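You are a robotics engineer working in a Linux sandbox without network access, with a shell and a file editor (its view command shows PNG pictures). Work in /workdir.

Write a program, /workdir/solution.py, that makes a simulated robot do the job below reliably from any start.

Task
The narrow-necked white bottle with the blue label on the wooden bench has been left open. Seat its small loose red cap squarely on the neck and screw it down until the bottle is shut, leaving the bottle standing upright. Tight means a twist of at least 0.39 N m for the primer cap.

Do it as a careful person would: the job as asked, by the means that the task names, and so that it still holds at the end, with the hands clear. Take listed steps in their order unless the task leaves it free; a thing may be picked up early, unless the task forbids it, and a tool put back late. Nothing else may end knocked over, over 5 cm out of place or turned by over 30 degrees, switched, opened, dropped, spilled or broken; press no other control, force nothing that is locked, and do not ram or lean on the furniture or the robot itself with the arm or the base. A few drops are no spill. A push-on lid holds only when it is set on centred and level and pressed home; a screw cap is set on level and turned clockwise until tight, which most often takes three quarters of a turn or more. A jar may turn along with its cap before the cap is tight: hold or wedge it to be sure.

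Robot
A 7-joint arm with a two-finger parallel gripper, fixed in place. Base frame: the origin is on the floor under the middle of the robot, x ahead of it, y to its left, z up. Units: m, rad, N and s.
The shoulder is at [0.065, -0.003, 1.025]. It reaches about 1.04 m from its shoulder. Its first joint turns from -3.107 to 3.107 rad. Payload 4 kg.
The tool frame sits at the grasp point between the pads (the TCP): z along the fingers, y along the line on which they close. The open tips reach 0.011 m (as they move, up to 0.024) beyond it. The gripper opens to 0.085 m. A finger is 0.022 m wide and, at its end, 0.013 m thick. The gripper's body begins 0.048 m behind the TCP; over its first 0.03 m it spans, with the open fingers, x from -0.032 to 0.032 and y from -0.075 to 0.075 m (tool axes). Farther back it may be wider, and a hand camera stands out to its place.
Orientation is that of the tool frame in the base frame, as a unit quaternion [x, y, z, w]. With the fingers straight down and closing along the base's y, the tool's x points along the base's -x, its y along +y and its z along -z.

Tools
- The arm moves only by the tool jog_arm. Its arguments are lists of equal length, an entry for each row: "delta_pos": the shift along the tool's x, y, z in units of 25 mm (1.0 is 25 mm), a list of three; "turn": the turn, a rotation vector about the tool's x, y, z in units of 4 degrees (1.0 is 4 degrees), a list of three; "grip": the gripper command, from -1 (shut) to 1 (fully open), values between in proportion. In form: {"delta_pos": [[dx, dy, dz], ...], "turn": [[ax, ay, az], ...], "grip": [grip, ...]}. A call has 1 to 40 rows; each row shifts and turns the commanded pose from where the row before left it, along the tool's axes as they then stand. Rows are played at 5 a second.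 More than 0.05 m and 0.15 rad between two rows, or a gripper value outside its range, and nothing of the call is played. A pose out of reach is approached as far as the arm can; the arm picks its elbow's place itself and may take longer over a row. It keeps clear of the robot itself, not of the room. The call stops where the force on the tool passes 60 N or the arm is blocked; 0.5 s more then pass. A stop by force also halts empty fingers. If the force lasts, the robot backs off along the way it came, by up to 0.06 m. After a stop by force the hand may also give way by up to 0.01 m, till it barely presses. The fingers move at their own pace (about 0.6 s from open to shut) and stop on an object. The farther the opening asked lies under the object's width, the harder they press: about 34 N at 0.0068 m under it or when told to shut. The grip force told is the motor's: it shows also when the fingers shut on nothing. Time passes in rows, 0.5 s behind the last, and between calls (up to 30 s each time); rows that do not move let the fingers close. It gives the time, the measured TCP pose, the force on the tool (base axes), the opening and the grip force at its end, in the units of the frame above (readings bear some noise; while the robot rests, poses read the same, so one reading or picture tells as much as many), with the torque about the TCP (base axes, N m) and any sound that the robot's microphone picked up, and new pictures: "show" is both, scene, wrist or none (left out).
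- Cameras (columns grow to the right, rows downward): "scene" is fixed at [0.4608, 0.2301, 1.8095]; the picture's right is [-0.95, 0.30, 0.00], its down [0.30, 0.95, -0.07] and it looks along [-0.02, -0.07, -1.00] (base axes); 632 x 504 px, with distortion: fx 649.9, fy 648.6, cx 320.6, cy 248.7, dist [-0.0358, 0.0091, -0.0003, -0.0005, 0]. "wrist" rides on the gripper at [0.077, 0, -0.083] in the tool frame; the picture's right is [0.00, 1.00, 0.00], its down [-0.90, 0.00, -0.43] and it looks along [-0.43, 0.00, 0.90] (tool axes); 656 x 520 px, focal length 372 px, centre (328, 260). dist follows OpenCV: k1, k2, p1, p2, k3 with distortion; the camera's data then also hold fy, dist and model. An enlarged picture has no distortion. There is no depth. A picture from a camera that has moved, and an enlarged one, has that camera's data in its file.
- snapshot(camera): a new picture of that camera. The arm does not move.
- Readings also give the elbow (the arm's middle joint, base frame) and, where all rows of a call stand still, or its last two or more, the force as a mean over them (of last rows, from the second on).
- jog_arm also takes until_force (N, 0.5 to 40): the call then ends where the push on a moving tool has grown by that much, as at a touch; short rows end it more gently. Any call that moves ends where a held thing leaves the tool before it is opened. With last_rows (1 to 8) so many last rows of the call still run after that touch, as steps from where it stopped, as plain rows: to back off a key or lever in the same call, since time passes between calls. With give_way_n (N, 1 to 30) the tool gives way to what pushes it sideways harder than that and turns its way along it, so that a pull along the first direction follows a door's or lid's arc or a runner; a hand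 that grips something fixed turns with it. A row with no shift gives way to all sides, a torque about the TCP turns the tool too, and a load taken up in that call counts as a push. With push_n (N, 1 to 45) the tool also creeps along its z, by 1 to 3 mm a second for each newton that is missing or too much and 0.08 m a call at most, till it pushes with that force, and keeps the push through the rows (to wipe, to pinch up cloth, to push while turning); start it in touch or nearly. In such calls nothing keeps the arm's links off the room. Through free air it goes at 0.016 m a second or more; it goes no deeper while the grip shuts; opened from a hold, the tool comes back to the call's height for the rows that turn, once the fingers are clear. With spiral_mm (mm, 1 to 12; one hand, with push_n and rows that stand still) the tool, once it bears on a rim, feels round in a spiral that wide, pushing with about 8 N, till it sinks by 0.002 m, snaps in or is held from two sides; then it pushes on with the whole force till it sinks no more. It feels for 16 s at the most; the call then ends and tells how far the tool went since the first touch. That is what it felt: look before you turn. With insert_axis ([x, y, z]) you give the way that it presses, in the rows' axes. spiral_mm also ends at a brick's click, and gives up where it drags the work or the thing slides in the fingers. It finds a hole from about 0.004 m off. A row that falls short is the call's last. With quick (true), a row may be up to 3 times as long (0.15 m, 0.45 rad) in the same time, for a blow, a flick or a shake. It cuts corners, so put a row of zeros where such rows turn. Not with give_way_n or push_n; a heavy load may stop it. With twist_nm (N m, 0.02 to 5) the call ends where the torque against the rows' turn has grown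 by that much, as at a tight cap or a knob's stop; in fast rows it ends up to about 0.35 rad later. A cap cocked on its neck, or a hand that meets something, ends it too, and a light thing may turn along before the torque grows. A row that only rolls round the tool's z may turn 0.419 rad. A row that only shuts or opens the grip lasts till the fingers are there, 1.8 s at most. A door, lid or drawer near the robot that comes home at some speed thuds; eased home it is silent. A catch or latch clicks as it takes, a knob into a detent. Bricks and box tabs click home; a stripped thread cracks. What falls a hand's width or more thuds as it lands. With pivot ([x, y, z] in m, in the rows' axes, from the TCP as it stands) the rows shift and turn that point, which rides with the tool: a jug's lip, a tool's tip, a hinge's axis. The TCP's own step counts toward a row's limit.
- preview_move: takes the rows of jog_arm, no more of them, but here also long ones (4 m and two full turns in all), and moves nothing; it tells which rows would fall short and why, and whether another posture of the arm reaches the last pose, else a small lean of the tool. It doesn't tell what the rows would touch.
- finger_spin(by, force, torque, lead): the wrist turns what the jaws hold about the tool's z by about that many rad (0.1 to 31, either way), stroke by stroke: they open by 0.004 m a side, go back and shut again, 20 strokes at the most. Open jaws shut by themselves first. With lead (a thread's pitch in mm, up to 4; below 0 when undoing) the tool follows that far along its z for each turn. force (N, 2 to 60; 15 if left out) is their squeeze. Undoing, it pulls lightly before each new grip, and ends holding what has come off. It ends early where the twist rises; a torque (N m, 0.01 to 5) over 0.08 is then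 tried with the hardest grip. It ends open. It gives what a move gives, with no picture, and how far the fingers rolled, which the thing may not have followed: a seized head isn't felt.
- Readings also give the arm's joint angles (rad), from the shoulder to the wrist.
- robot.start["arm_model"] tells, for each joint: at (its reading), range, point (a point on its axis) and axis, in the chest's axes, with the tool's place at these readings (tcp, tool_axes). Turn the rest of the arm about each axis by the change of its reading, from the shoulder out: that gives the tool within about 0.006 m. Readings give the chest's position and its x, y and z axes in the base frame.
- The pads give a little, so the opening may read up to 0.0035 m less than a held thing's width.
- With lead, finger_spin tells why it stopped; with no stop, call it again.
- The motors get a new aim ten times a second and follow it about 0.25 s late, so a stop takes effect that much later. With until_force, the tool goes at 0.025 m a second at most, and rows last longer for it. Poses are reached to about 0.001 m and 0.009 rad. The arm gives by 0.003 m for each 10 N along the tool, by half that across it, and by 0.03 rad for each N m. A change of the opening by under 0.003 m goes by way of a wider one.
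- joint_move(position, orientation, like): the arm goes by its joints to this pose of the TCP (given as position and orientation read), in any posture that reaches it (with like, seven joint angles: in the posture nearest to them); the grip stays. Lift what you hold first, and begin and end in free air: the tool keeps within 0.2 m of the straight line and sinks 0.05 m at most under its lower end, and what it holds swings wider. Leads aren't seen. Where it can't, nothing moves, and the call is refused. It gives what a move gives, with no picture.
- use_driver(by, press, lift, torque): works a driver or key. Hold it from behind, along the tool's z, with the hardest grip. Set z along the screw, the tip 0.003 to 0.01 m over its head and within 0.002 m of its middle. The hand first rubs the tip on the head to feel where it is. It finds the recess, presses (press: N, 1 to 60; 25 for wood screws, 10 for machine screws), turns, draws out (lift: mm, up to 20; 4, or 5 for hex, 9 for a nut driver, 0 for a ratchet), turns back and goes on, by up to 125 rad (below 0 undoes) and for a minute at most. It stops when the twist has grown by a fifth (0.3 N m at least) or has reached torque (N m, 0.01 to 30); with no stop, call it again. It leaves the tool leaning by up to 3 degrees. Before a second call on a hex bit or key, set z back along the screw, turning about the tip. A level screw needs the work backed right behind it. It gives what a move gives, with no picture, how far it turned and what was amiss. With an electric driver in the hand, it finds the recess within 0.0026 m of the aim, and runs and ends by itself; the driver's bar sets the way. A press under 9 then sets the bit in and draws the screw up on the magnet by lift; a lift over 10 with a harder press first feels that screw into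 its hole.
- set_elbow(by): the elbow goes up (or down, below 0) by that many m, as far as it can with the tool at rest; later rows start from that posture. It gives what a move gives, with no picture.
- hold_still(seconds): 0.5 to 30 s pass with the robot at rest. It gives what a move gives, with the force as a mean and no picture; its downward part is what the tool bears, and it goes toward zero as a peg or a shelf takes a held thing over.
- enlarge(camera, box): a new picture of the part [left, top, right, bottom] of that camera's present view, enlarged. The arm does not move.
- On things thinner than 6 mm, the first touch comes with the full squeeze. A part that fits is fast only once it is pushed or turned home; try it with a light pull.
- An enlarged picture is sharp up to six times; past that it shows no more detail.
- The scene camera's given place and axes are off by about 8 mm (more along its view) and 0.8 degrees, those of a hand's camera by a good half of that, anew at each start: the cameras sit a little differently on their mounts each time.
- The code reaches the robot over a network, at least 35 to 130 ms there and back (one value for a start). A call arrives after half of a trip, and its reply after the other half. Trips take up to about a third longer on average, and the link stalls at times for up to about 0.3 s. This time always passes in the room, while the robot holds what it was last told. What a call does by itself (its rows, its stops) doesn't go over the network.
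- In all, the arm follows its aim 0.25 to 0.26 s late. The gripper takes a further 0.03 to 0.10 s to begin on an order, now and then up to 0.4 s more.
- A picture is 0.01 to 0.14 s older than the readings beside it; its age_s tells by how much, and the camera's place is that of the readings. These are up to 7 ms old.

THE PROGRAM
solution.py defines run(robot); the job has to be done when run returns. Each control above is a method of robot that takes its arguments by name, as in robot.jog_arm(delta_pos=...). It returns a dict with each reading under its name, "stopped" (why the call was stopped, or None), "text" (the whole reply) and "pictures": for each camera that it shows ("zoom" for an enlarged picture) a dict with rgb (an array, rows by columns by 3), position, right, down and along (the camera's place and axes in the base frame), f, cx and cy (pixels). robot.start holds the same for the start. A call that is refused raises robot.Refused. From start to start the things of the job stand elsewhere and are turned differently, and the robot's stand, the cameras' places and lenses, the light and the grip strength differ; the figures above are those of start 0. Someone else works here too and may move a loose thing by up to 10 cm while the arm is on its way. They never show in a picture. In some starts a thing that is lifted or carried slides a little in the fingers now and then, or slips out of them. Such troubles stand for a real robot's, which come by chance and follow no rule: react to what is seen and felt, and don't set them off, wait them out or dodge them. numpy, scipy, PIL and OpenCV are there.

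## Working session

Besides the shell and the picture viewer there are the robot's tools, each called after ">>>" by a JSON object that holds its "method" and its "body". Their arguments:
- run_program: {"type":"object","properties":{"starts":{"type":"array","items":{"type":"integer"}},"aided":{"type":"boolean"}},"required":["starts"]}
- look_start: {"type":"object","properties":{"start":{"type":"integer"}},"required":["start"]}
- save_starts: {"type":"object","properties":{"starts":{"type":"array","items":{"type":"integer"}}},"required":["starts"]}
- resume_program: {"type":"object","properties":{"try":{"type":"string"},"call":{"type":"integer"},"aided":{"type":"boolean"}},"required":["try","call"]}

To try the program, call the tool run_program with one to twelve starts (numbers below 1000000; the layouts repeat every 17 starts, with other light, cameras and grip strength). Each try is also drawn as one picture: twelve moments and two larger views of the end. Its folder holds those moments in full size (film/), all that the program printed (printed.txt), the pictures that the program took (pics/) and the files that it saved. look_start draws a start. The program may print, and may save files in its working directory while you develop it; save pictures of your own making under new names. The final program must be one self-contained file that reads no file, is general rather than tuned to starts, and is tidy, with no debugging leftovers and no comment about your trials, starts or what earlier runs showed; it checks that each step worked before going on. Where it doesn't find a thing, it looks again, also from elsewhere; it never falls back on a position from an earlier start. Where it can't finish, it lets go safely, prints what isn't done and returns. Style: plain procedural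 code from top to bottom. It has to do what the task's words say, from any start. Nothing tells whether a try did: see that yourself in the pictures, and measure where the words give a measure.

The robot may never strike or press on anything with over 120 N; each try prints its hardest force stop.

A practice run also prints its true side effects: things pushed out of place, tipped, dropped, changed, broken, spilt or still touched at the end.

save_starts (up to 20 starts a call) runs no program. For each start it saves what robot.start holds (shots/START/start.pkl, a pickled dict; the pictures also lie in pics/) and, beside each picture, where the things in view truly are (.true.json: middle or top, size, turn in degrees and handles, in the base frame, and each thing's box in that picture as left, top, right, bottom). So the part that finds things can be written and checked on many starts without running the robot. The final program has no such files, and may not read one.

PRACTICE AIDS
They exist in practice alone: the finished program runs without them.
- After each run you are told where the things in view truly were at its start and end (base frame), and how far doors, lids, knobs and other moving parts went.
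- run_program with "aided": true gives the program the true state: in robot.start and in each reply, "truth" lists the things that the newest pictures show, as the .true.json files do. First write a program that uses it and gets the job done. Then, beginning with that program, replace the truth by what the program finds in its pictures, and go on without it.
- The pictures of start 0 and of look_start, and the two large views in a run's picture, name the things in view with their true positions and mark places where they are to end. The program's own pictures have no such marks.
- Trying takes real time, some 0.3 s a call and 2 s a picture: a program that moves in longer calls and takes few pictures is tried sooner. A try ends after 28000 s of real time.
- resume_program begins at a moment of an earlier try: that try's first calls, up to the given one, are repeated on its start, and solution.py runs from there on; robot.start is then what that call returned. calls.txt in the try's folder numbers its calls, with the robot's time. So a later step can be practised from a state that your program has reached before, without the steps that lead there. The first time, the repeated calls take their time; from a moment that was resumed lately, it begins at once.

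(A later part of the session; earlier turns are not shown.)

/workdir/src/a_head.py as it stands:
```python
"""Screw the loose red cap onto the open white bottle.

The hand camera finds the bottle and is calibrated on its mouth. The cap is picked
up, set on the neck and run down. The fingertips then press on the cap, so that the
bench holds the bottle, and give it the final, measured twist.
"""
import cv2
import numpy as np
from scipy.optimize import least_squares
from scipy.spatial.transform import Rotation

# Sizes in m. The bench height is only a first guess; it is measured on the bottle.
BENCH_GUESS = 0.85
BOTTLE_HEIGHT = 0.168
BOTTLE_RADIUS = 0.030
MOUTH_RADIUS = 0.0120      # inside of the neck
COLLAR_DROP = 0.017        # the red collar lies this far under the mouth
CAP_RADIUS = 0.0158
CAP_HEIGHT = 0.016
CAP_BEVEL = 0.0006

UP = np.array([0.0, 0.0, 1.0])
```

```bash
cd /workdir && cat dev/lib1.py && cat solution.py && cat dev/t_vis.py && cat dev/mont.py
```

```text
import pickle
import numpy as np
from scipy.spatial.transform import Rotation as Rot

LOG = []
S = {}
def note(tag, r):
    R = Rot.from_quat(r["orientation"]).as_matrix()
    yaw = np.degrees(np.arctan2(-R[1, 0], -R[0, 0]))
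    err = (np.array(r["position"]) - S["p"]) * 1000 if "p" in S else np.zeros(3)
    print(f"{tag}: t={r['time']} p={r['position']} e={np.round(err,1)} yaw={yaw:.1f} lean={np.round(np.degrees(R[:2,2]),2)} F={r['ft_force']} T={r['wrist_torque']} w={r['width']} g={r['grasp_force']} j7={r['joint angles'][6]}")
    std = ("time","position","orientation","ft_force","wrist_torque","width","grasp_force","joint angles","elbow","chest","joints allow")
    extra = [l for l in r["text"].split("\n") if not l.startswith(std)]
    if extra: print("    ", " | ".join(extra)[:600])
    LOG.append((tag, r))
    S["r"] = r
    return r

def sync(r):
    S["p"] = np.array(r["position"]); S["R"] = Rot.from_quat(r["orientation"])

def down(yaw):
    return Rot.from_euler("z", yaw).as_matrix() @ np.diag([-1.0, 1.0, -1.0])

def rows_to(pos, R1, grip, step=0.04, astep=0.13, rest=0):
    p0 = S["p"]; R0 = S["R"]
    rv = (R0.inv() * Rot.from_matrix(R1)).as_rotvec()
    d = np.array(pos) - p0
    n = int(max(1, np.ceil(np.linalg.norm(d) / step), np.ceil(np.linalg.norm(rv) / astep)))
    dp = [((R0 * Rot.from_rotvec(rv * i / n)).inv().apply(d / n) / 0.025).tolist() for i in range(n)]
    S["p"] = np.array(pos, float); S["R"] = Rot.from_matrix(R1)
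    return dict(delta_pos=dp + [[0,0,0]]*rest, turn=[(np.degrees(rv / n) / 4).tolist()] * n + [[0,0,0]]*rest, grip=[grip] * (n+rest))

def go(robot, pos, R1, grip, tag="go", step=0.04, rest=0, **kw):
    return note(tag, robot.jog_arm(**rows_to(pos, R1, grip, step, rest=rest), **kw))

def trim(robot, pos, grip, n=3, **kw):
    for i in range(n):
        e = np.array(pos) - S["r"]["position"]
        if np.linalg.norm(e) < 0.0003: break
        go(robot, S["p"] + e, S["R"].as_matrix(), grip, "trim", rest=2, **kw)

def still(robot, n, grip, tag="still", **kw):
    return note(tag, robot.jog_arm(delta_pos=[[0, 0, 0]] * n, turn=[[0, 0, 0]] * n, grip=[grip] * n, **kw))

def roll(robot, deg, n, grip, tag="roll", **kw):
    S["R"] = S["R"] * Rot.from_euler("z", deg, degrees=True)
    return note(tag, robot.jog_arm(delta_pos=[[0, 0, 0]] * n, turn=[[0, 0, deg/n/4]] * n, grip=[grip] * n, **kw))

def truth(r, name):
    for th in r.get("truth") or []:
        if th["name"] == name: return th
def tt(r):
    print("      TRUE", [(t["centre"], t["yaw"], t["tilt"]) for t in (truth(r, "primer bottle"), truth(r, "primer cap")) if t])
def dump():
    pickle.dump(LOG, open("log.pkl", "wb"))

def nudge(robot, d, grip, tag="nudge", rest=3, tilt=(0, 0, 0), **kw):
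    R = S["R"]
    dp = [(R.inv().apply(d) / 0.025).tolist()] + [[0, 0, 0]] * rest
    tn = [(np.degrees(R.inv().apply(tilt)) / 4).tolist()] + [[0, 0, 0]] * rest
    r = note(tag, robot.jog_arm(delta_pos=dp, turn=tn, grip=[grip] * (rest + 1), **kw))
    F = np.array(r.get("mean force", r["ft_force"]))
    M = np.array(r["wrist_torque"]) + np.cross([0, 0, 0.19], F)
    if F[2] > 5: print("      COP mm", np.round(1000 * np.array([-M[1], M[0]]) / F[2], 1))
    return r

def balance(robot, grip, P, n=4):
    r = nudge(robot, [0, 0, 0], grip, "bal", push_n=P, rest=5) if P <= 45 else nudge(robot, [0, 0, 0], grip, "bal")
    for i in range(n):
        F = np.array(r["mean force"])
        z = Rot.from_quat(r["orientation"]).as_matrix()[:, 2]
        tilt = np.cross(z, [0, 0, -1.0])
        if np.hypot(*F[:2]) < 0.8 and abs(F[2] - P) < 2 and np.linalg.norm(tilt) < 0.006: break
        d = np.array([F[0] * 0.00025, F[1] * 0.00025, 0 if P <= 45 else (F[2] - P) * 0.00028])
        r = nudge(robot, d, grip, "bal", tilt=tilt * 0.7, **(dict(push_n=P) if P <= 45 else {}))
    return r
import pickle
import numpy as np
from scipy.spatial.transform import Rotation as Rot

LOG = []
S = {}
def note(tag, r):
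    R = Rot.from_quat(r["orientation"]).as_matrix()
    yaw = np.degrees(np.arctan2(-R[1, 0], -R[0, 0]))
    err = (np.array(r["position"]) - S["p"]) * 1000 if "p" in S else np.zeros(3)
    print(f"{tag}: t={r['time']} p={r['position']} e={np.round(err,1)} yaw={yaw:.1f} lean={np.round(np.degrees(R[:2,2]),2)} F={r['ft_force']} T={r['wrist_torque']} w={r['width']} g={r['grasp_force']} j7={r['joint angles'][6]}")
    std = ("time","position","orientation","ft_force","wrist_torque","width","grasp_force","joint angles","elbow","chest","joints allow")
    extra = [l for l in r["text"].split("\n") if not l.startswith(std)]
    if extra: print("    ", " | ".join(extra)[:600])
    LOG.append((tag, r))
    S["r"] = r
    return r

def sync(r):
    S["p"] = np.array(r["position"]); S["R"] = Rot.from_quat(r["orientation"])

def down(yaw):
    return Rot.from_euler("z", yaw).as_matrix() @ np.diag([-1.0, 1.0, -1.0])

def rows_to(pos, R1, grip, step=0.04, astep=0.13, rest=0):
    p0 = S["p"]; R0 = S["R"]
    rv = (R0.inv() * Rot.from_matrix(R1)).as_rotvec()
    d = np.array(pos) - p0
    n = int(max(1, np.ceil(np.linalg.norm(d) / step), np.ceil(np.linalg.norm(rv) / astep)))
    dp = [((R0 * Rot.from_rotvec(rv * i / n)).inv().apply(d / n) / 0.025).tolist() for i in range(n)]
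    S["p"] = np.array(pos, float); S["R"] = Rot.from_matrix(R1)
    return dict(delta_pos=dp + [[0,0,0]]*rest, turn=[(np.degrees(rv / n) / 4).tolist()] * n + [[0,0,0]]*rest, grip=[grip] * (n+rest))

def go(robot, pos, R1, grip, tag="go", step=0.04, rest=0, **kw):
    return note(tag, robot.jog_arm(**rows_to(pos, R1, grip, step, rest=rest), **kw))

def trim(robot, pos, grip, n=3, **kw):
    for i in range(n):
        e = np.array(pos) - S["r"]["position"]
        if np.linalg.norm(e) < 0.0003: break
        go(robot, S["p"] + e, S["R"].as_matrix(), grip, "trim", rest=2, **kw)

def still(robot, n, grip, tag="still", **kw):
    return note(tag, robot.jog_arm(delta_pos=[[0, 0, 0]] * n, turn=[[0, 0, 0]] * n, grip=[grip] * n, **kw))

def roll(robot, deg, n, grip, tag="roll", **kw):
    S["R"] = S["R"] * Rot.from_euler("z", deg, degrees=True)
    return note(tag, robot.jog_arm(delta_pos=[[0, 0, 0]] * n, turn=[[0, 0, deg/n/4]] * n, grip=[grip] * n, **kw))

def truth(r, name):
    for th in r.get("truth") or []:
        if th["name"] == name: return th
def tt(r):
    print("      TRUE", [(t["centre"], t["yaw"], t["tilt"]) for t in (truth(r, "primer bottle"), truth(r, "primer cap")) if t])
def dump():
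    pickle.dump(LOG, open("log.pkl", "wb"))

def nudge(robot, d, grip, tag="nudge", rest=3, tilt=(0, 0, 0), **kw):
    R = S["R"]
    dp = [(R.inv().apply(d) / 0.025).tolist()] + [[0, 0, 0]] * rest
    tn = [(np.degrees(R.inv().apply(tilt)) / 4).tolist()] + [[0, 0, 0]] * rest
    r = note(tag, robot.jog_arm(delta_pos=dp, turn=tn, grip=[grip] * (rest + 1), **kw))
    F = np.array(r.get("mean force", r["ft_force"]))
    M = np.array(r["wrist_torque"]) + np.cross([0, 0, 0.19], F)
    if F[2] > 5: print("      COP mm", np.round(1000 * np.array([-M[1], M[0]]) / F[2], 1))
    return r

def balance(robot, grip, P, n=4):
    r = nudge(robot, [0, 0, 0], grip, "bal", push_n=P, rest=5) if P <= 45 else nudge(robot, [0, 0, 0], grip, "bal")
    for i in range(n):
        F = np.array(r["mean force"])
        z = Rot.from_quat(r["orientation"]).as_matrix()[:, 2]
        tilt = np.cross(z, [0, 0, -1.0])
        if np.hypot(*F[:2]) < 0.8 and abs(F[2] - P) < 2 and np.linalg.norm(tilt) < 0.006: break
        d = np.array([F[0] * 0.00025, F[1] * 0.00025, 0 if P <= 45 else (F[2] - P) * 0.00028])
        r = nudge(robot, d, grip, "bal", tilt=tilt * 0.7, **(dict(push_n=P) if P <= 45 else {}))
    return r

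def proj(pic, P):
    d = np.array(P) - pic["position"]
    z = d @ pic["along"]
    return np.array([pic["cx"] + pic["f"] * (d @ pic["right"]) / z, pic["cy"] + pic["f"] * (d @ pic["down"]) / z])

def zoom(robot, cam, pic, P, half, tag):
    u, v = proj(pic, P)
    h, w = pic["rgb"].shape[:2]
    hv = half * h / w
    u = min(max(u, half), w - half); v = min(max(v, hv), h - hv)
    z = robot.enlarge(camera=cam, box=[int(u - half), int(v - hv), int(u + half), int(v + hv)])
    print(tag, z["text"], {k: v for k, v in z["pictures"]["zoom"].items() if k != "rgb"}, list(z))
    LOG.append((tag, z))

def run(robot):
    r = note("start", robot.start); sync(r)
    sc = r["pictures"]["scene"]
    try:
        b = np.array(truth(r, "primer bottle")["centre"]); c = np.array(truth(r, "primer cap")["centre"])
        zoom(robot, "scene", sc, b + [0, 0, 0.05], 55, "neck")
        zoom(robot, "scene", sc, c, 55, "cap")
        for yaw in (20, -70):
            r = go(robot, [0.56, -0.1, 1.12], down(np.radians(yaw)), 0.2, "hand", rest=3, show="scene")
        for yaw, z in ((0, 1.06), (-90, 1.06), (-180, 1.12)):
            r = go(robot, [b[0], b[1], z], down(np.radians(yaw)), 1, "orbit", rest=3, show="wrist")
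            zoom(robot, "wrist", r["pictures"]["wrist"], [b[0], b[1], 1.018], 82, "mouth")
        Y = down(np.radians(-225))
        r = go(robot, [c[0], c[1], 1.12], Y, 0.3, "cap", rest=2)
        r = go(robot, [c[0], c[1], 0.91], Y, 0.3, "cap", rest=3, show="both")
        zoom(robot, "wrist", r["pictures"]["wrist"], c, 82, "cap")
        r = go(robot, [c[0], c[1], 0.876], Y, 0.3, "cap", step=0.01, rest=3)
        r = still(robot, 2, -1, "grip", show="both")
        zoom(robot, "wrist", r["pictures"]["wrist"], c, 82, "held")
        r = go(robot, [c[0], c[1], 1.09], Y, -1, "cap", rest=3, show="wrist")
        zoom(robot, "wrist", r["pictures"]["wrist"], np.array(r["position"]) - [0, 0, 0.018], 82, "held")
        r = go(robot, [0.56, -0.05, 1.2], Rot.from_euler("x", -100, degrees=True).as_matrix() @ down(np.radians(-225)), -1, "show", rest=3, show="scene")
        zoom(robot, "scene", sc, np.array(r["position"]), 55, "inside")
    finally:
        dump()
import pickle,json,time
exec(open('src/a_head.py').read()+open('src/b_pictures.py').read())
M=np.zeros(6)
for i in range(17):
    s=pickle.load(open(f'shots/{i}/start.pkl','rb')); p=s['pictures']['wrist']
    T={t['name']:t for c in ('scene','wrist') for t in json.load(open(f'shots/{i}/pics/000_{c}.true.json'))['things']}
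    t=time.time(); m=spot_mouth(p,M,0.85); c=spot_caps(p,M,0.85)
    R=Rotation.from_quat(s['orientation']).as_matrix()
    print(i, None if m is None else np.round((m-T['primer bottle']['centre'])[:2]*1000), [np.round(x,3) for x in c], T.get('primer cap',{}).get('centre'), round(time.time()-t,2), np.round((p['position']-s['position'])@R,4), np.round(p['along']@R,3))
L=pickle.load(open('runs/009_start4/log.pkl','rb'))
for tag,r in L:
    if tag=='mouth':
        print(fit_mouth(r['pictures']['zoom'],M,np.array([0.513,0.176,1.018]),0.012))
    if tag in('cap','held') and 'zoom' in r.get('pictures',{}) and r['pictures']['zoom']['f']<2000:
        z=r['pictures']['zoom']; g=np.array([t for t in r['truth'] if t['name']=='primer cap'][0]['centre'])
        o=cap_outline(z,M,g)
        if o is None: print('none'); continue
        D=spokes(36)[:,:2]
        f=least_squares(lambda p:outline_misfit(z,M,o,p,UP,D),g,x_scale=0.001)
        print(f.x,g,np.round(f.fun*1000,2))
import sys,cv2,numpy as np
out=sys.argv[1]; cols=int(sys.argv[2]); ims=[]
for f in sys.argv[3:]:
    im=cv2.imread(f); im=cv2.resize(im,(656,520)) if im.shape[:2]!=(520,656) else im
    cv2.putText(im,'/'.join(f.split('/')[-3::2]),(5,20),0,0.6,(0,255,0),1); ims.append(im)
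while len(ims)%cols: ims.append(np.zeros_like(ims[0]))
cv2.imwrite(out,np.vstack([np.hstack(ims[i:i+cols]) for i in range(0,len(ims),cols)]))
```

```bash
cd /workdir && cat runs/008_start4/printed.txt | cut -c1-330 | head -120; ls runs/008_start4; python3 -c "
import pickle
s=pickle.load(open('shots/4/start.pkl','rb'))
print(s.keys()); print(s['arm_model']); print(s['text']); print({k:v for k,v in s['pictures']['scene'].items() if k!='rgb'}); print({k:v for k,v in s['pictures']['wrist'].items() if k!='rgb'})"
```

```text
start: t=47.1 p=[0.5137, 0.1767, 1.0311] e=[0. 0. 0.] yaw=80.2 lean=[ 0.32 -0.03] F=[-1.4, -0.3, 14.9] T=[-0.09, 0.32, 0.07] w=0.0311 g=33.6 j7=-2.068
unload: t=48.8 p=[0.5135, 0.1765, 1.0312] e=[-0.2 -0.2  0.1] yaw=80.2 lean=[ 0.31 -0.19] F=[-0.4, -0.3, 0.0] T=[0.0, 0.02, -0.02] w=0.0311 g=33.7 j7=-2.068
     mean force: [0.16, 0.34, 3.2]
open: t=49.8 p=[0.5134, 0.1765, 1.0311] e=[-0.3 -0.2  0. ] yaw=80.2 lean=[ 0.31 -0.19] F=[0.5, -0.1, 0.5] T=[-0.04, 0.01, 0.0] w=0.0511 g=0.0 j7=-2.068
     mean force: [0.07, -0.08, 0.0]
up: t=50.8 p=[0.5146, 0.1761, 1.0704] e=[ 1.2 -0.4 -0.7] yaw=80.2 lean=[ 0.32 -0.03] F=[-0.3, 0.3, 0.2] T=[0.0, 0.01, 0.01] w=0.0511 g=0.0 j7=-2.068
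roll: t=56.0 p=[0.5126, 0.1768, 1.0718] e=[-0.8  0.3  0.7] yaw=0.1 lean=[-0.34  0.11] F=[-0.6, -0.7, -0.4] T=[-0.02, 0.0, 0.03] w=0.0511 g=0.1 j7=2.292
      TRUE [([0.514, 0.177, 0.934], -147.0, 0), ([0.514, 0.177, 1.014], 125.0, 0)]
down: t=57.6 p=[0.5143, 0.1771, 1.0513] e=[ 0.3  0.1 -0.7] yaw=-20.0 lean=[ 0.21 -0.15] F=[-0.2, 1.5, 0.6] T=[0.03, 0.01, 0.0] w=0.008 g=0.0 j7=1.965
     mean force: [-0.02, -0.02, -0.49]
trim: t=58.8 p=[0.5143, 0.1771, 1.0523] e=[ 0.6  0.2 -0.4] yaw=-20.0 lean=[ 0.21 -0.15] F=[-0.4, -0.1, -0.2] T=[0.0, 0.02, 0.06] w=0.008 g=0.1 j7=1.967
     mean force: [-0.09, 0.15, -0.02]
press: t=61.4 p=[0.5147, 0.1782, 1.0459] e=[ 1.   1.3 -6.8] yaw=-20.1 lean=[ 0.56 -0.1 ] F=[-1.2, -0.9, 15.8] T=[-0.07, 0.11, 0.02] w=0.008 g=0.1 j7=1.96
     mean force: [-0.93, -1.24, 12.71]
bal: t=63.2 p=[0.5147, 0.1783, 1.0456] e=[ 1.   1.4 -7.1] yaw=-20.0 lean=[ 0.81 -0.03] F=[-3.0, -2.4, 29.2] T=[-0.02, 0.24, 0.02] w=0.008 g=0.1 j7=1.958
     mean force: [-2.62, -2.06, 27.73]
      COP mm [ 9.3 13.4]
bal: t=64.6 p=[0.5148, 0.1779, 1.0456] e=[ 1.1  1.  -7.1] yaw=-20.2 lean=[0.51 0.26] F=[-1.6, -1.4, 30.0] T=[-0.07, 0.09, 0.05] w=0.008 g=0.1 j7=1.962
     mean force: [-1.35, -2.01, 30.0]
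      COP mm [ 5.6 10.4]
bal: t=66.0 p=[0.5145, 0.1778, 1.0456] e=[ 0.8  0.9 -7.1] yaw=-20.2 lean=[0.6  0.13] F=[0.4, -1.6, 30.7] T=[-0.02, 0.08, 0.02] w=0.008 g=0.0 j7=1.962
     mean force: [-0.07, -0.82, 29.74]
      COP mm [-2.2  4.6]
bal: t=67.8 p=[0.5145, 0.1783, 1.0454] e=[ 0.8  1.4 -7.3] yaw=-20.2 lean=[0.83 0.09] F=[-0.6, -2.1, 44.8] T=[-0.11, 0.17, 0.0] w=0.008 g=0.7 j7=1.958
     mean force: [-0.41, -2.14, 42.65]
      COP mm [-2.2  7. ]
bal: t=69.2 p=[0.515, 0.1783, 1.0452] e=[ 1.3  1.4 -7.5] yaw=-20.3 lean=[0.25 0.07] F=[-0.5, -1.9, 44.4] T=[-0.1, 0.09, 0.03] w=0.008 g=0.3 j7=1.963
     mean force: [-0.83, -1.95, 45.64]
      COP mm [1.5 5.9]
bal: t=70.6 p=[0.5147, 0.1779, 1.0452] e=[ 1.   1.  -7.5] yaw=-20.3 lean=[0.29 0.3 ] F=[0.4, -1.2, 44.5] T=[-0.07, 0.03, 0.04] w=0.008 g=0.2 j7=1.963
     mean force: [0.15, -1.04, 44.67]
      COP mm [-1.3  2.9]
bal: t=72.0 p=[0.5152, 0.1784, 1.0452] e=[ 1.5  1.5 -7.5] yaw=-20.3 lean=[-0.02 -0.11] F=[0.2, -1.8, 46.1] T=[-0.05, 0.05, 0.01] w=0.008 g=0.7 j7=1.962
     mean force: [-0.6, -1.29, 44.92]
      COP mm [1.4 4.3]
bal: t=73.4 p=[0.5151, 0.1781, 1.0452] e=[ 1.4  1.2 -7.5] yaw=-20.3 lean=[0. 0.] F=[-0.8, -0.6, 44.5] T=[-0.02, 0.02, 0.02] w=0.008 g=0.1 j7=1.963
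     mean force: [-0.28, -0.87, 45.48]
      COP mm [0.7 3.2]
top P45 thr0.28: t=74.6 p=[0.5153, 0.1786, 1.046] e=[ 1.6  1.7 -6.7] yaw=-24.0 lean=[ 0.2  -0.16] F=[0.9, 0.2, 2.7] T=[0.0, 0.03, 0.04] w=0.008 g=0.1 j7=1.908
     stopped in row 3: the torque grew by the amount asked; the commanded pose is now the measured one
      TRUE [([0.514, 0.177, 0.934], -147.0, 0), ([0.514, 0.178, 1.014], 121.0, 0)]
off: t=75.8 p=[0.5149, 0.1784, 1.0521] e=[-0.4 -0.2 -1.9] yaw=-24.1 lean=[ 0.2  -0.16] F=[1.1, 0.2, -0.5] T=[-0.01, -0.02, 0.0] w=0.008 g=0.1 j7=1.909
     mean force: [-0.03, -0.3, 0.01]
      TRUE [([0.514, 0.177, 0.934], -147.0, 0), ([0.514, 0.177, 1.014], 121.0, 0)]
down: t=77.0 p=[0.5154, 0.1775, 1.0523] e=[1.4 0.5 0.3] yaw=-20.3 lean=[ 0.32 -0.17] F=[-0.6, -0.3, -1.0] T=[-0.03, -0.03, 0.01] w=0.008 g=0.1 j7=1.972
     mean force: [0.14, -0.08, -0.08]
trim: t=78.2 p=[0.5136, 0.1769, 1.0521] e=[1.  0.4 0.4] yaw=-20.3 lean=[ 0.32 -0.17] F=[1.1, 0.4, 0.4] T=[0.02, -0.02, -0.02] w=0.008 g=0.0 j7=1.97
     mean force: [0.39, 0.12, 0.33]
press: t=80.8 p=[0.514, 0.1767, 1.0457] e=[ 1.4  0.2 -6. ] yaw=-19.8 lean=[ 0.45 -0.08] F=[-0.6, 0.0, 13.6] T=[0.01, 0.06, -0.02] w=0.008 g=0.1 j7=1.974
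     mean force: [-0.84, -0.15, 12.5]
bal: t=82.6 p=[0.514, 0.1771, 1.0455] e=[ 1.4  0.6 -6.2] yaw=-19.8 lean=[0.83 0.09] F=[-0.6, -1.2, 30.0] T=[-0.03, 0.14, 0.02] w=0.008 g=0.0 j7=1.97
     mean force: [-1.61, -1.47, 27.96]
      COP mm [5.9 8.9]
bal: t=84.0 p=[0.5143, 0.177, 1.0455] e=[ 1.7  0.5 -6.2] yaw=-19.9 lean=[0.38 0.17] F=[-0.8, -1.3, 30.1] T=[-0.04, 0.1, 0.0] w=0.008 g=0.0 j7=1.974
     mean force: [-0.93, -1.33, 29.56]
      COP mm [2.6 7.2]
bal: t=85.4 p=[0.5144, 0.1772, 1.0454] e=[ 1.8  0.7 -6.3] yaw=-19.9 lean=[ 0.09 -0.13] F=[0.1, -1.7, 30.8] T=[0.0, -0.01, 0.0] w=0.008 g=0.1 j7=1.974
     mean force: [-0.37, -0.83, 30.34]
      COP mm [2.6 5.2]
bal: t=87.2 p=[0.5145, 0.1778, 1.0451] e=[ 1.9  1.3 -6.6] yaw=-20.0 lean=[ 0.32 -0.17] F=[0.6, -2.9, 44.4] T=[-0.11, 0.12, 0.01] w=0.0084 g=1.6 j7=1.97
     mean force: [-0.42, -2.34, 42.66]
      COP mm [-0.9  7.8]
bal: t=88.6 p=[0.5147, 0.1774, 1.0451] e=[ 2.1  0.9 -6.6] yaw=-20.0 lean=[0.13 0.09] F=[-1.6, -1.7, 45.8] T=[-0.08, 0.08, 0.0] w=0.0077 g=0.8 j7=1.974
     mean force: [-1.27, -1.88, 45.38]
      COP mm [3.6 6.1]
bal: t=90.0 p=[0.5141, 0.177, 1.0453] e=[ 1.5  0.5 -6.4] yaw=-20.0 lean=[0.27 0.19] F=[0.1, -1.0, 45.2] T=[0.01, 0.01, -0.01] w=0.0077 g=0.6 j7=1.974
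     mean force: [0.16, -1.01, 45.53]
      COP mm [-0.9  4.4]
bal: t=91.4 p=[0.5141, 0.177, 1.0453] e=[ 1.5  0.5 -6.4] yaw=-20.0 lean=[0.29 0.3 ] F=[0.7, -0.6, 45.3] T=[-0.02, 0.02, 0.0] w=0.0077 g=0.8 j7=1.974
     mean force: [-0.33, -0.7, 45.06]
      COP mm [0.9 2.5]
bal: t=92.8 p=[0.5142, 0.1772, 1.0453] e=[ 1.6  0.7 -6.4] yaw=-20.1 lean=[ 0.11 -0.02] F=[0.3, -1.3, 44.7] T=[-0.02, 0.0, 0.03] w=0.0077 g=0.1 j7=1.972
     mean force: [0.41, -0.08, 45.45]
      COP mm [-1.7 -0.1]
top P45 thr0.32: t=93.8 p=[0.5151, 0.1774, 1.0456] e=[ 2.5  0.9 -6.1] yaw=-21.4 lean=[0.25 0.07] F=[-0.8, -0.3, 3.7] T=[-0.02, -0.01, 0.04] w=0.0077 g=0.1 j7=1.957
     stopped in row 3: the torque grew by the amount asked; the commanded pose is now the measured one
      TRUE [([0.514, 0.177, 0.934], -147.0, 0), ([0.514, 0.177, 1.014], 119.0, 0)]
off: t=95.1 p=[0.5146, 0.1771, 1.0523] e=[-0.5 -0.3 -1.3] yaw=-21.5 lean=[0.16 0.2 ] F=[-0.6, -0.4, 0.4] T=[0.02, 0.01, 0.01] w=0.0077 g=0.1 j7=1.96
     mean force: [-0.46, -0.01, 0.25]
      TRUE [([0.514, 0.177, 0.934], -147.0, 0), ([0.514, 0.177, 1.014], 119.0, 0)]
down: t=96.3 p=[0.5141, 0.1774, 1.0523] e=[0.1 0.4 0.3] yaw=-20.0 lean=[ 0.39 -0.42] F=[0.6, -0.8, 1.1] T=[-0.01, 0.02, -0.02] w=0.0077 g=0.1 j7=1.977
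     mean force: [0.25, -0.02, -0.03]
trim: t=97.5 p=[0.5141, 0.1773, 1.0522] e=[0.2 0.7 0.5] yaw=-20.0 lean=[ 0.39 -0.42] F=[-0.2, 0.7, 0.5] T=[-0.01, -0.01, 0.0] w=0.0077 g=0.1 j7=1.977
     mean force: [-0.17, 0.11, 0.21]
press: t=100.1 p=[0.514, 0.1777, 1.0455] e=[ 0.1  1.1 -6.2] yaw=-20.0 lean=[ 0.41 -0.31] F=[0.0, 0.7, 15.4] T=[0.0, 0.03, 0.02] w=0.0077 g=0.1 j7=1.972
     mean force: [-0.41, -0.26, 12.55]
bal: t=101.9 p=[0.5141, 0.1781, 1.0453] e=[ 0.2  1.5 -6.4] yaw=-20.0 lean=[ 0.79 -0.14] F=[-1.4, -0.6, 29.4] T=[-0.03, 0.18, 0.01] w=0.0077 g=0.2 j7=1.97
     mean force: [-1.45, -1.23, 27.85]
      COP mm [3.4 7.3]
bal: t=103.3 p=[0.5142, 0.1779, 1.0453] e=[ 0.3  1.3 -6.4] yaw=-20.0 lean=[0.49 0.15] F=[-1.3, -1.9, 29.6] T=[-0.07, 0.11, 0.04] w=0.0077 g=0.0 j7=1.974
     mean force: [-1.29, -1.38, 29.99]
      COP mm [4.5 6.4]
bal: t=104.7 p=[0.5142, 0.178, 1.0452] e=[ 0.3  1.4 -6.5] yaw=-20.1 lean=[ 0.21 -0.15] F=[0.6, 0.2, 32.4] T=[0.0, 0.02, 0.03] w=0.0077 g=0.0 j7=1.972
     mean force: [0.26, -0.61, 30.33]
      COP mm [-2.3  3.8]
bal: t=106.5 p=[0.5142, 0.1784, 1.0451] e=[ 0.3  1.8 -6.6] yaw=-20.2 lean=[ 0.43 -0.19] F=[-0.2, -1.8, 44.6] T=[-0.07, 0.16, 0.06] w=0.0086 g=1.0 j7=1.97
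     mean force: [-0.49, -2.04, 43.05]
      COP mm [-1.6  7.4]
bal: t=107.9 p=[0.5144, 0.1781, 1.0451] e=[ 0.5  1.5 -6.6] yaw=-20.3 lean=[ 0.34 -0.06] F=[-1.1, -1.3, 44.9] T=[-0.08, 0.11, 0.01] w=0.0081 g=1.1 j7=1.972
     mean force: [-1.04, -1.61, 45.37]
      COP mm [1.9 5. ]
bal: t=109.3 p=[0.5144, 0.1776, 1.0452] e=[ 0.5  1.  -6.5] yaw=-20.0 lean=[0.17 0.32] F=[0.9, -0.9, 44.8] T=[-0.06, 0.06, -0.08] w=0.0081 g=0.9 j7=1.979
     mean force: [0.11, -0.93, 45.01]
      COP mm [-1.8  2.6]
bal: t=110.7 p=[0.5147, 0.178, 1.045] e=[ 0.8  1.4 -6.7] yaw=-20.0 lean=[0. 0.] F=[-0.8, -1.2, 44.8] T=[-0.05, 0.04, 0.01] w=0.0081 g=0.5 j7=1.979
     mean force: [-0.5, -0.88, 45.03]
      COP mm [1.2 2.6]
bal: t=112.1 p=[0.5147, 0.178, 1.045] e=[ 0.8  1.4 -6.7] yaw=-20.0 lean=[0. 0.] F=[0.6, -1.1, 45.2] T=[0.0, 0.05, -0.01] w=0.0081 g=0.7 j7=1.979
     mean force: [-0.15, -0.86, 44.87]
      COP mm [-0.5  3.6]
top P45 thr0.36: t=113.1 p=[0.5153, 0.1782, 1.0458] e=[ 1.4  1.6 -5.9] yaw=-21.6 lean=[0.13 0.09] F=[0.3, 0.3, 2.0] T=[-0.02, 0.0, 0.04] w=0.0081 g=0.0 j7=1.957
     stopped in row 3: the torque grew by the amount asked; the commanded pose is now the measured one
      TRUE [([0.514, 0.178, 0.934], -149.0, 0), ([0.514, 0.178, 1.014], 116.0, 0)]
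off: t=114.3 p=[0.5138, 0.1786, 1.0537] e=[-1.5  0.4 -0.1] yaw=-21.7 lean=[0.13 0.09] F=[0.2, -1.0, -0.6] T=[-0.01, -0.01, -0.01] w=0.0081 g=0.2 j7=1.96
     mean force: [-0.29, -0.1, -0.07]
      TRUE [([0.514, 0.177, 0.934], -149.0, 0), ([0.514, 0.177, 1.014], 116.0, 0)]
down: t=115.5 p=[0.5144, 0.1768, 1.0517] e=[ 0.4 -0.2 -0.3] yaw=-20.1 lean=[0.13 0.09] F=[0.1, -0.3, 1.1] T=[0.04, -0.02, 0.0] w=0.0081 g=0.0 j7=1.984
     mean force: [-0.28, 0.06, 0.0]
trim: t=116.8 p=[0.5142, 0.1778, 1.0518] e=[ 0.6  0.6 -0.5] yaw=-20.1 lean=[0.13 0.09] F=[0.5, -0.4, 0.3] T=[0.03, 0.0, 0.02] w=0.0081 g=0.0 j7=1.983
     mean force: [-0.11, 0.15, 0.22]
calls.txt
film
film.png
log.pkl
pics
printed.txt
solution.py
dict_keys(['stopped', 'text', 'time', 'position', 'orientation', 'ft_force', 'wrist_torque', 'width', 'grasp_force', 'joint angles', 'elbow', 'chest position', 'chest axes', 'pictures', 'arm_model'])
{'at': [-0.6524, 0.43057, -1.20585, 1.3165, 0.40212, 1.65475, 2.65726], 'range': [[-3.05433, 3.05433], [-2.19911, 2.19911], [-3.05433, 3.05433], [0.03491, 2.53073], [-3.05433, 3.05433], [-2.04204, 2.04204], [-3.05433, 3.05433]], 'point': [[0.06, 0.0, -0.1284], [0.0567, -0.0043, 0.0], [0.1227, -0.0627, 0.1912], [0.1895, -0.1109, 0.3848], [0.3704, -0.009, 0.4049], [0.4637, 0.0403, 0.4138], [0.4637, 0.0405, 0.2464]], 'axis': [[0.0, 0.0, 1.0], [0.6071, 0.7947, 0.0], [-0.3317, 0.2534, -0.9087], [-0.4579, 0.7989, 0.39], [-0.8817, -0.4641, -0.0844], [-0.4658, 0.8849, 0.0], [-0.0005, -0.0003, 1.0]], 'slides': [False, False, False, False, False, False, False], 'tcp': [0.4638, 0.0405, 0.1043], 'tool_axes': [[-1.0, -0.0002, -0.0005], [-0.0002, 1.0, 0.0003], [0.0005, 0.0003, -1.0]]}
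time: 0.0
position: [0.4639, 0.0407, 1.1292]
orientation: [0.0, 1.0, 0.0, 0.0]
ft_force: [-0.2, 0.3, -0.3]
wrist_torque: [0.02, 0.01, 0.0]
width: 0.0853
grasp_force: 0.0
joint angles: [-0.653, 0.431, -1.206, 1.316, 0.401, 1.655, 2.656]
elbow: [0.1878, -0.1108, 1.4078]
chest position: [-0.0, -0.0, 1.0247]
chest axes: [[1.0, 0.0004, 0.0], [-0.0004, 1.0, 0.0], [0.0, 0.0, 1.0]]
{'position': array([ 0.684 , -0.4524,  1.3655]), 'right': array([0.9308, 0.3654, 0.    ]), 'down': array([ 0.1395, -0.3554, -0.9242]), 'along': array([-0.3377,  0.8603, -0.3818]), 'f': 649.9, 'cx': 320.6, 'cy': 248.7, 'fy': 648.6, 'dist': array([-0.0358,  0.0091, -0.0003, -0.0005,  0.    ]), 'model': 'radial', 'age_s': 0.121}
{'position': array([0.3869, 0.0403, 1.2113]), 'right': array([ 4.e-04,  1.e+00, -5.e-04]), 'down': array([ 9.021e-01, -2.000e-04,  4.315e-01]), 'along': array([ 4.315e-01, -6.000e-04, -9.021e-01]), 'f': 372.2, 'cx': 328.0, 'cy': 260.0, 'age_s': 0.038}
```

```bash
cd /workdir && python3 dev/t_vis.py; python3 -c "
import pickle,json,numpy as np
for i in range(17):
    s=pickle.load(open(f'shots/{i}/start.pkl','rb'))
    T={t['name']:t for c in ('scene','wrist') for t in json.load(open(f'shots/{i}/pics/000_{c}.true.json'))['things']}
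    print(i,s['position'],s['joint angles'],s['chest position'])
    print('    ',{k:np.round(v['centre'][:2],2).tolist() for k,v in T.items() if 'centre' in v})
"
```

```text
0 [ 7. -2.] [] None 0.6 [ 0.077  -0.     -0.0827] [-0.428 -0.     0.904]
1 [-1. -8.] [array([0.583, 0.199, 0.858])] [0.587, 0.205, 0.858] 0.45 [ 0.0766 -0.0003 -0.0821] [-0.43  -0.002  0.903]
2 [ 1. -1.] [array([0.546, 0.168, 0.858])] None 0.43 [ 0.0768  0.     -0.0823] [-0.429  0.002  0.903]
3 [ 7. -1.] [array([0.633, 0.166, 0.858])] [0.622, 0.17, 0.858] 0.41 [ 0.0769 -0.     -0.0826] [-0.43  -0.001  0.903]
4 [-4.  3.] [array([0.619, 0.175, 0.858])] [0.622, 0.17, 0.858] 0.39 [ 0.077  -0.0004 -0.0821] [-0.432 -0.001  0.902]
5 [-1.  4.] [array([0.519, 0.21 , 0.858])] [0.516, 0.205, 0.858] 0.41 [ 0.077   0.0003 -0.0827] [-0.431 -0.001  0.902]
6 None [] [0.658, 0.205, 0.858] 0.4 [ 0.0768  0.0002 -0.0826] [-0.431  0.     0.903]
7 [-1. -2.] [array([0.552, 0.238, 0.858])] None 0.44 [ 0.0767  0.0001 -0.0823] [-0.43   0.001  0.903]
8 None [array([0.586, 0.142, 0.858])] [0.587, 0.135, 0.858] 0.44 [ 0.0768  0.0001 -0.0824] [-0.43  -0.     0.903]
9 None [array([0.625, 0.164, 0.858])] [0.622, 0.17, 0.858] 0.47 [ 0.0766  0.0001 -0.0823] [-0.43   0.002  0.903]
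10 [3. 4.] [array([0.557, 0.173, 0.858])] [0.551, 0.17, 0.858] 0.4 [ 0.0766  0.0003 -0.0824] [-0.431 -0.     0.902]
11 [2. 1.] [array([0.588, 0.206, 0.858])] None 0.41 [ 0.0772 -0.0001 -0.0823] [-0.429 -0.     0.903]
12 None [array([0.524, 0.2  , 0.858])] [0.516, 0.205, 0.858] 0.39 [ 0.0768  0.0001 -0.0825] [-0.43   0.002  0.903]
13 [11. -6.] [] None 0.44 [ 0.0771  0.0001 -0.0824] [-0.43  -0.     0.903]
14 [0. 2.] [array([0.55 , 0.17 , 0.858])] None 0.46 [ 0.0767 -0.0004 -0.0822] [-0.428 -0.001  0.904]
15 [5. 4.] [array([0.559, 0.174, 0.858])] None 0.43 [ 0.0767 -0.0002 -0.0827] [-0.431  0.001  0.902]
16 [ 5. -1.] [array([0.592, 0.273, 0.858])] [0.587, 0.276, 0.858] 0.39 [ 0.0768 -0.0003 -0.0822] [-0.43   0.001  0.903]
(array([0.50958852, 0.17989159, 1.018     ]), np.float64(0.0115988379558699))
(array([0.51832224, 0.17919916, 1.018     ]), np.float64(0.01163182812893578))
(array([0.51794375, 0.17061551, 1.018     ]), np.float64(0.011623934565769899))
[0.62176677 0.16387004 0.85649697] [0.622 0.17  0.858] [ 0.01  0.03  0.04  0.05  0.04  0.04  0.03  0.04  0.04  0.14  0.   -0.
  0.01  0.02  0.02 -0.01 -0.01 -0.12 -0.2  -0.19 -0.08 -0.01  0.09  0.08
  0.11  0.07  0.07  0.16  0.04  0.06  0.03  0.02 -0.03 -0.18 -0.29 -0.18]
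none
none
0 [0.2488, 0.2823, 1.2043] [1.063, 0.075, 0.096, 1.272, -0.007, 1.792, 2.175] [0.0001, 0.0, 1.0245]
     {'primer bottle': [0.51, 0.24], 'right-foot shoe sole': [0.27, 0.56]}
1 [0.373, 0.0509, 1.1954] [2.053, -0.435, 1.246, 1.389, 0.431, 1.871, 2.438] [0.0, -0.0, 1.0248]
     {'primer bottle': [0.46, 0.32], 'primer cap': [0.59, 0.2]}
2 [0.0763, 0.3684, 1.154] [1.566, 0.129, 0.051, 1.372, -0.007, 1.639, 1.627] [-0.0, -0.0002, 1.0249]
     {'primer bottle': [0.39, 0.4], 'right-foot shoe sole': [0.2, 0.49]}
3 [0.3606, 0.1087, 1.1889] [2.122, -0.298, 1.361, 1.407, 0.298, 1.787, 2.438] [0.0001, -0.0, 1.0248]
     {'primer bottle': [0.48, 0.2], 'primer cap': [0.62, 0.17]}
4 [0.4639, 0.0407, 1.1292] [-0.653, 0.431, -1.206, 1.316, 0.401, 1.655, 2.656] [-0.0, -0.0, 1.0247]
     {'primer bottle': [0.51, 0.18], 'primer cap': [0.62, 0.17], 'wiping rag': [0.79, 0.11]}
5 [0.3582, 0.1167, 1.2134] [2.238, -0.339, 1.354, 1.314, 0.349, 1.883, 2.358] [0.0, -0.0, 1.0249]
     {'primer bottle': [0.28, 0.34], 'primer cap': [0.52, 0.2]}
6 [0.4239, 0.0004, 1.129] [2.084, -0.571, 1.375, 1.494, 0.569, 1.738, 2.505] [0.0001, 0.0001, 1.0249]
     {'primer bottle': [0.52, 0.3], 'primer cap': [0.66, 0.2]}
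7 [0.2053, 0.3151, 1.165] [1.182, 0.08, 0.054, 1.395, -0.003, 1.667, 2.012] [0.0, -0.0001, 1.0247]
     {'primer bottle': [0.38, 0.3], 'right-foot shoe sole': [0.2, 0.56], 'measuring beaker': [0.38, 0.61]}
8 [0.4354, -0.1801, 1.1291] [-0.106, 0.251, 0.478, 1.323, -0.117, 1.595, -2.573] [-0.0001, 0.0001, 1.0246]
     {'primer bottle': [0.55, 0.24], 'primer cap': [0.59, 0.14]}
9 [0.4484, -0.0521, 1.1291] [0.407, 0.202, 0.702, 1.403, -0.131, 1.581, -2.859] [-0.0, -0.0001, 1.0249]
     {'primer bottle': [0.52, 0.34], 'primer cap': [0.62, 0.17]}
10 [0.4718, 0.1928, 1.1289] [0.075, 0.4, -0.597, 1.159, 0.222, 1.644, 2.524] [-0.0001, 0.0001, 1.0248]
     {'primer bottle': [0.46, 0.22], 'primer cap': [0.55, 0.17], 'rubber stamp': [0.66, 0.35], 'cement pot': [0.59, 0.42], 'wiping rag': [0.72, 0.11], 'roughed shoe': [0.83, 0.28], 'measuring beaker': [0.44, 0.55]}
11 [0.2417, 0.2887, 1.1864] [1.091, 0.07, 0.096, 1.337, -0.007, 1.733, 2.145] [0.0, -0.0001, 1.025]
     {'primer bottle': [0.41, 0.26], 'right-foot shoe sole': [0.24, 0.53]}
12 [0.3696, 0.0714, 1.2152] [2.108, -0.374, 1.309, 1.312, 0.382, 1.904, 2.456] [-0.0, 0.0001, 1.025]
     {'primer bottle': [0.34, 0.37], 'primer cap': [0.52, 0.2]}
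13 [0.2051, 0.3154, 1.2038] [1.161, 0.096, 0.03, 1.251, -0.003, 1.794, 2.009] [-0.0002, -0.0, 1.0247]
     {'primer bottle': [0.46, 0.23], 'right-foot shoe sole': [0.2, 0.56]}
14 [0.2172, 0.3072, 1.1924] [1.119, 0.086, 0.03, 1.3, -0.003, 1.756, 2.051] [-0.0, 0.0, 1.0248]
     {'primer bottle': [0.35, 0.3], 'right-foot shoe sole': [0.2, 0.49], 'measuring beaker': [0.33, 0.59]}
15 [0.2164, 0.3077, 1.129] [1.093, 0.073, -0.003, 1.517, 0.0, 1.552, 2.046] [-0.0001, 0.0, 1.0249]
     {'primer bottle': [0.47, 0.3], 'right-foot shoe sole': [0.2, 0.49], 'measuring beaker': [0.46, 0.46]}
16 [0.4333, 0.1536, 1.1804] [0.03, 0.264, -0.518, 1.155, 0.131, 1.754, 2.632] [-0.0, -0.0001, 1.0248]
     {'primer bottle': [0.6, 0.37], 'primer cap': [0.59, 0.28]}
```

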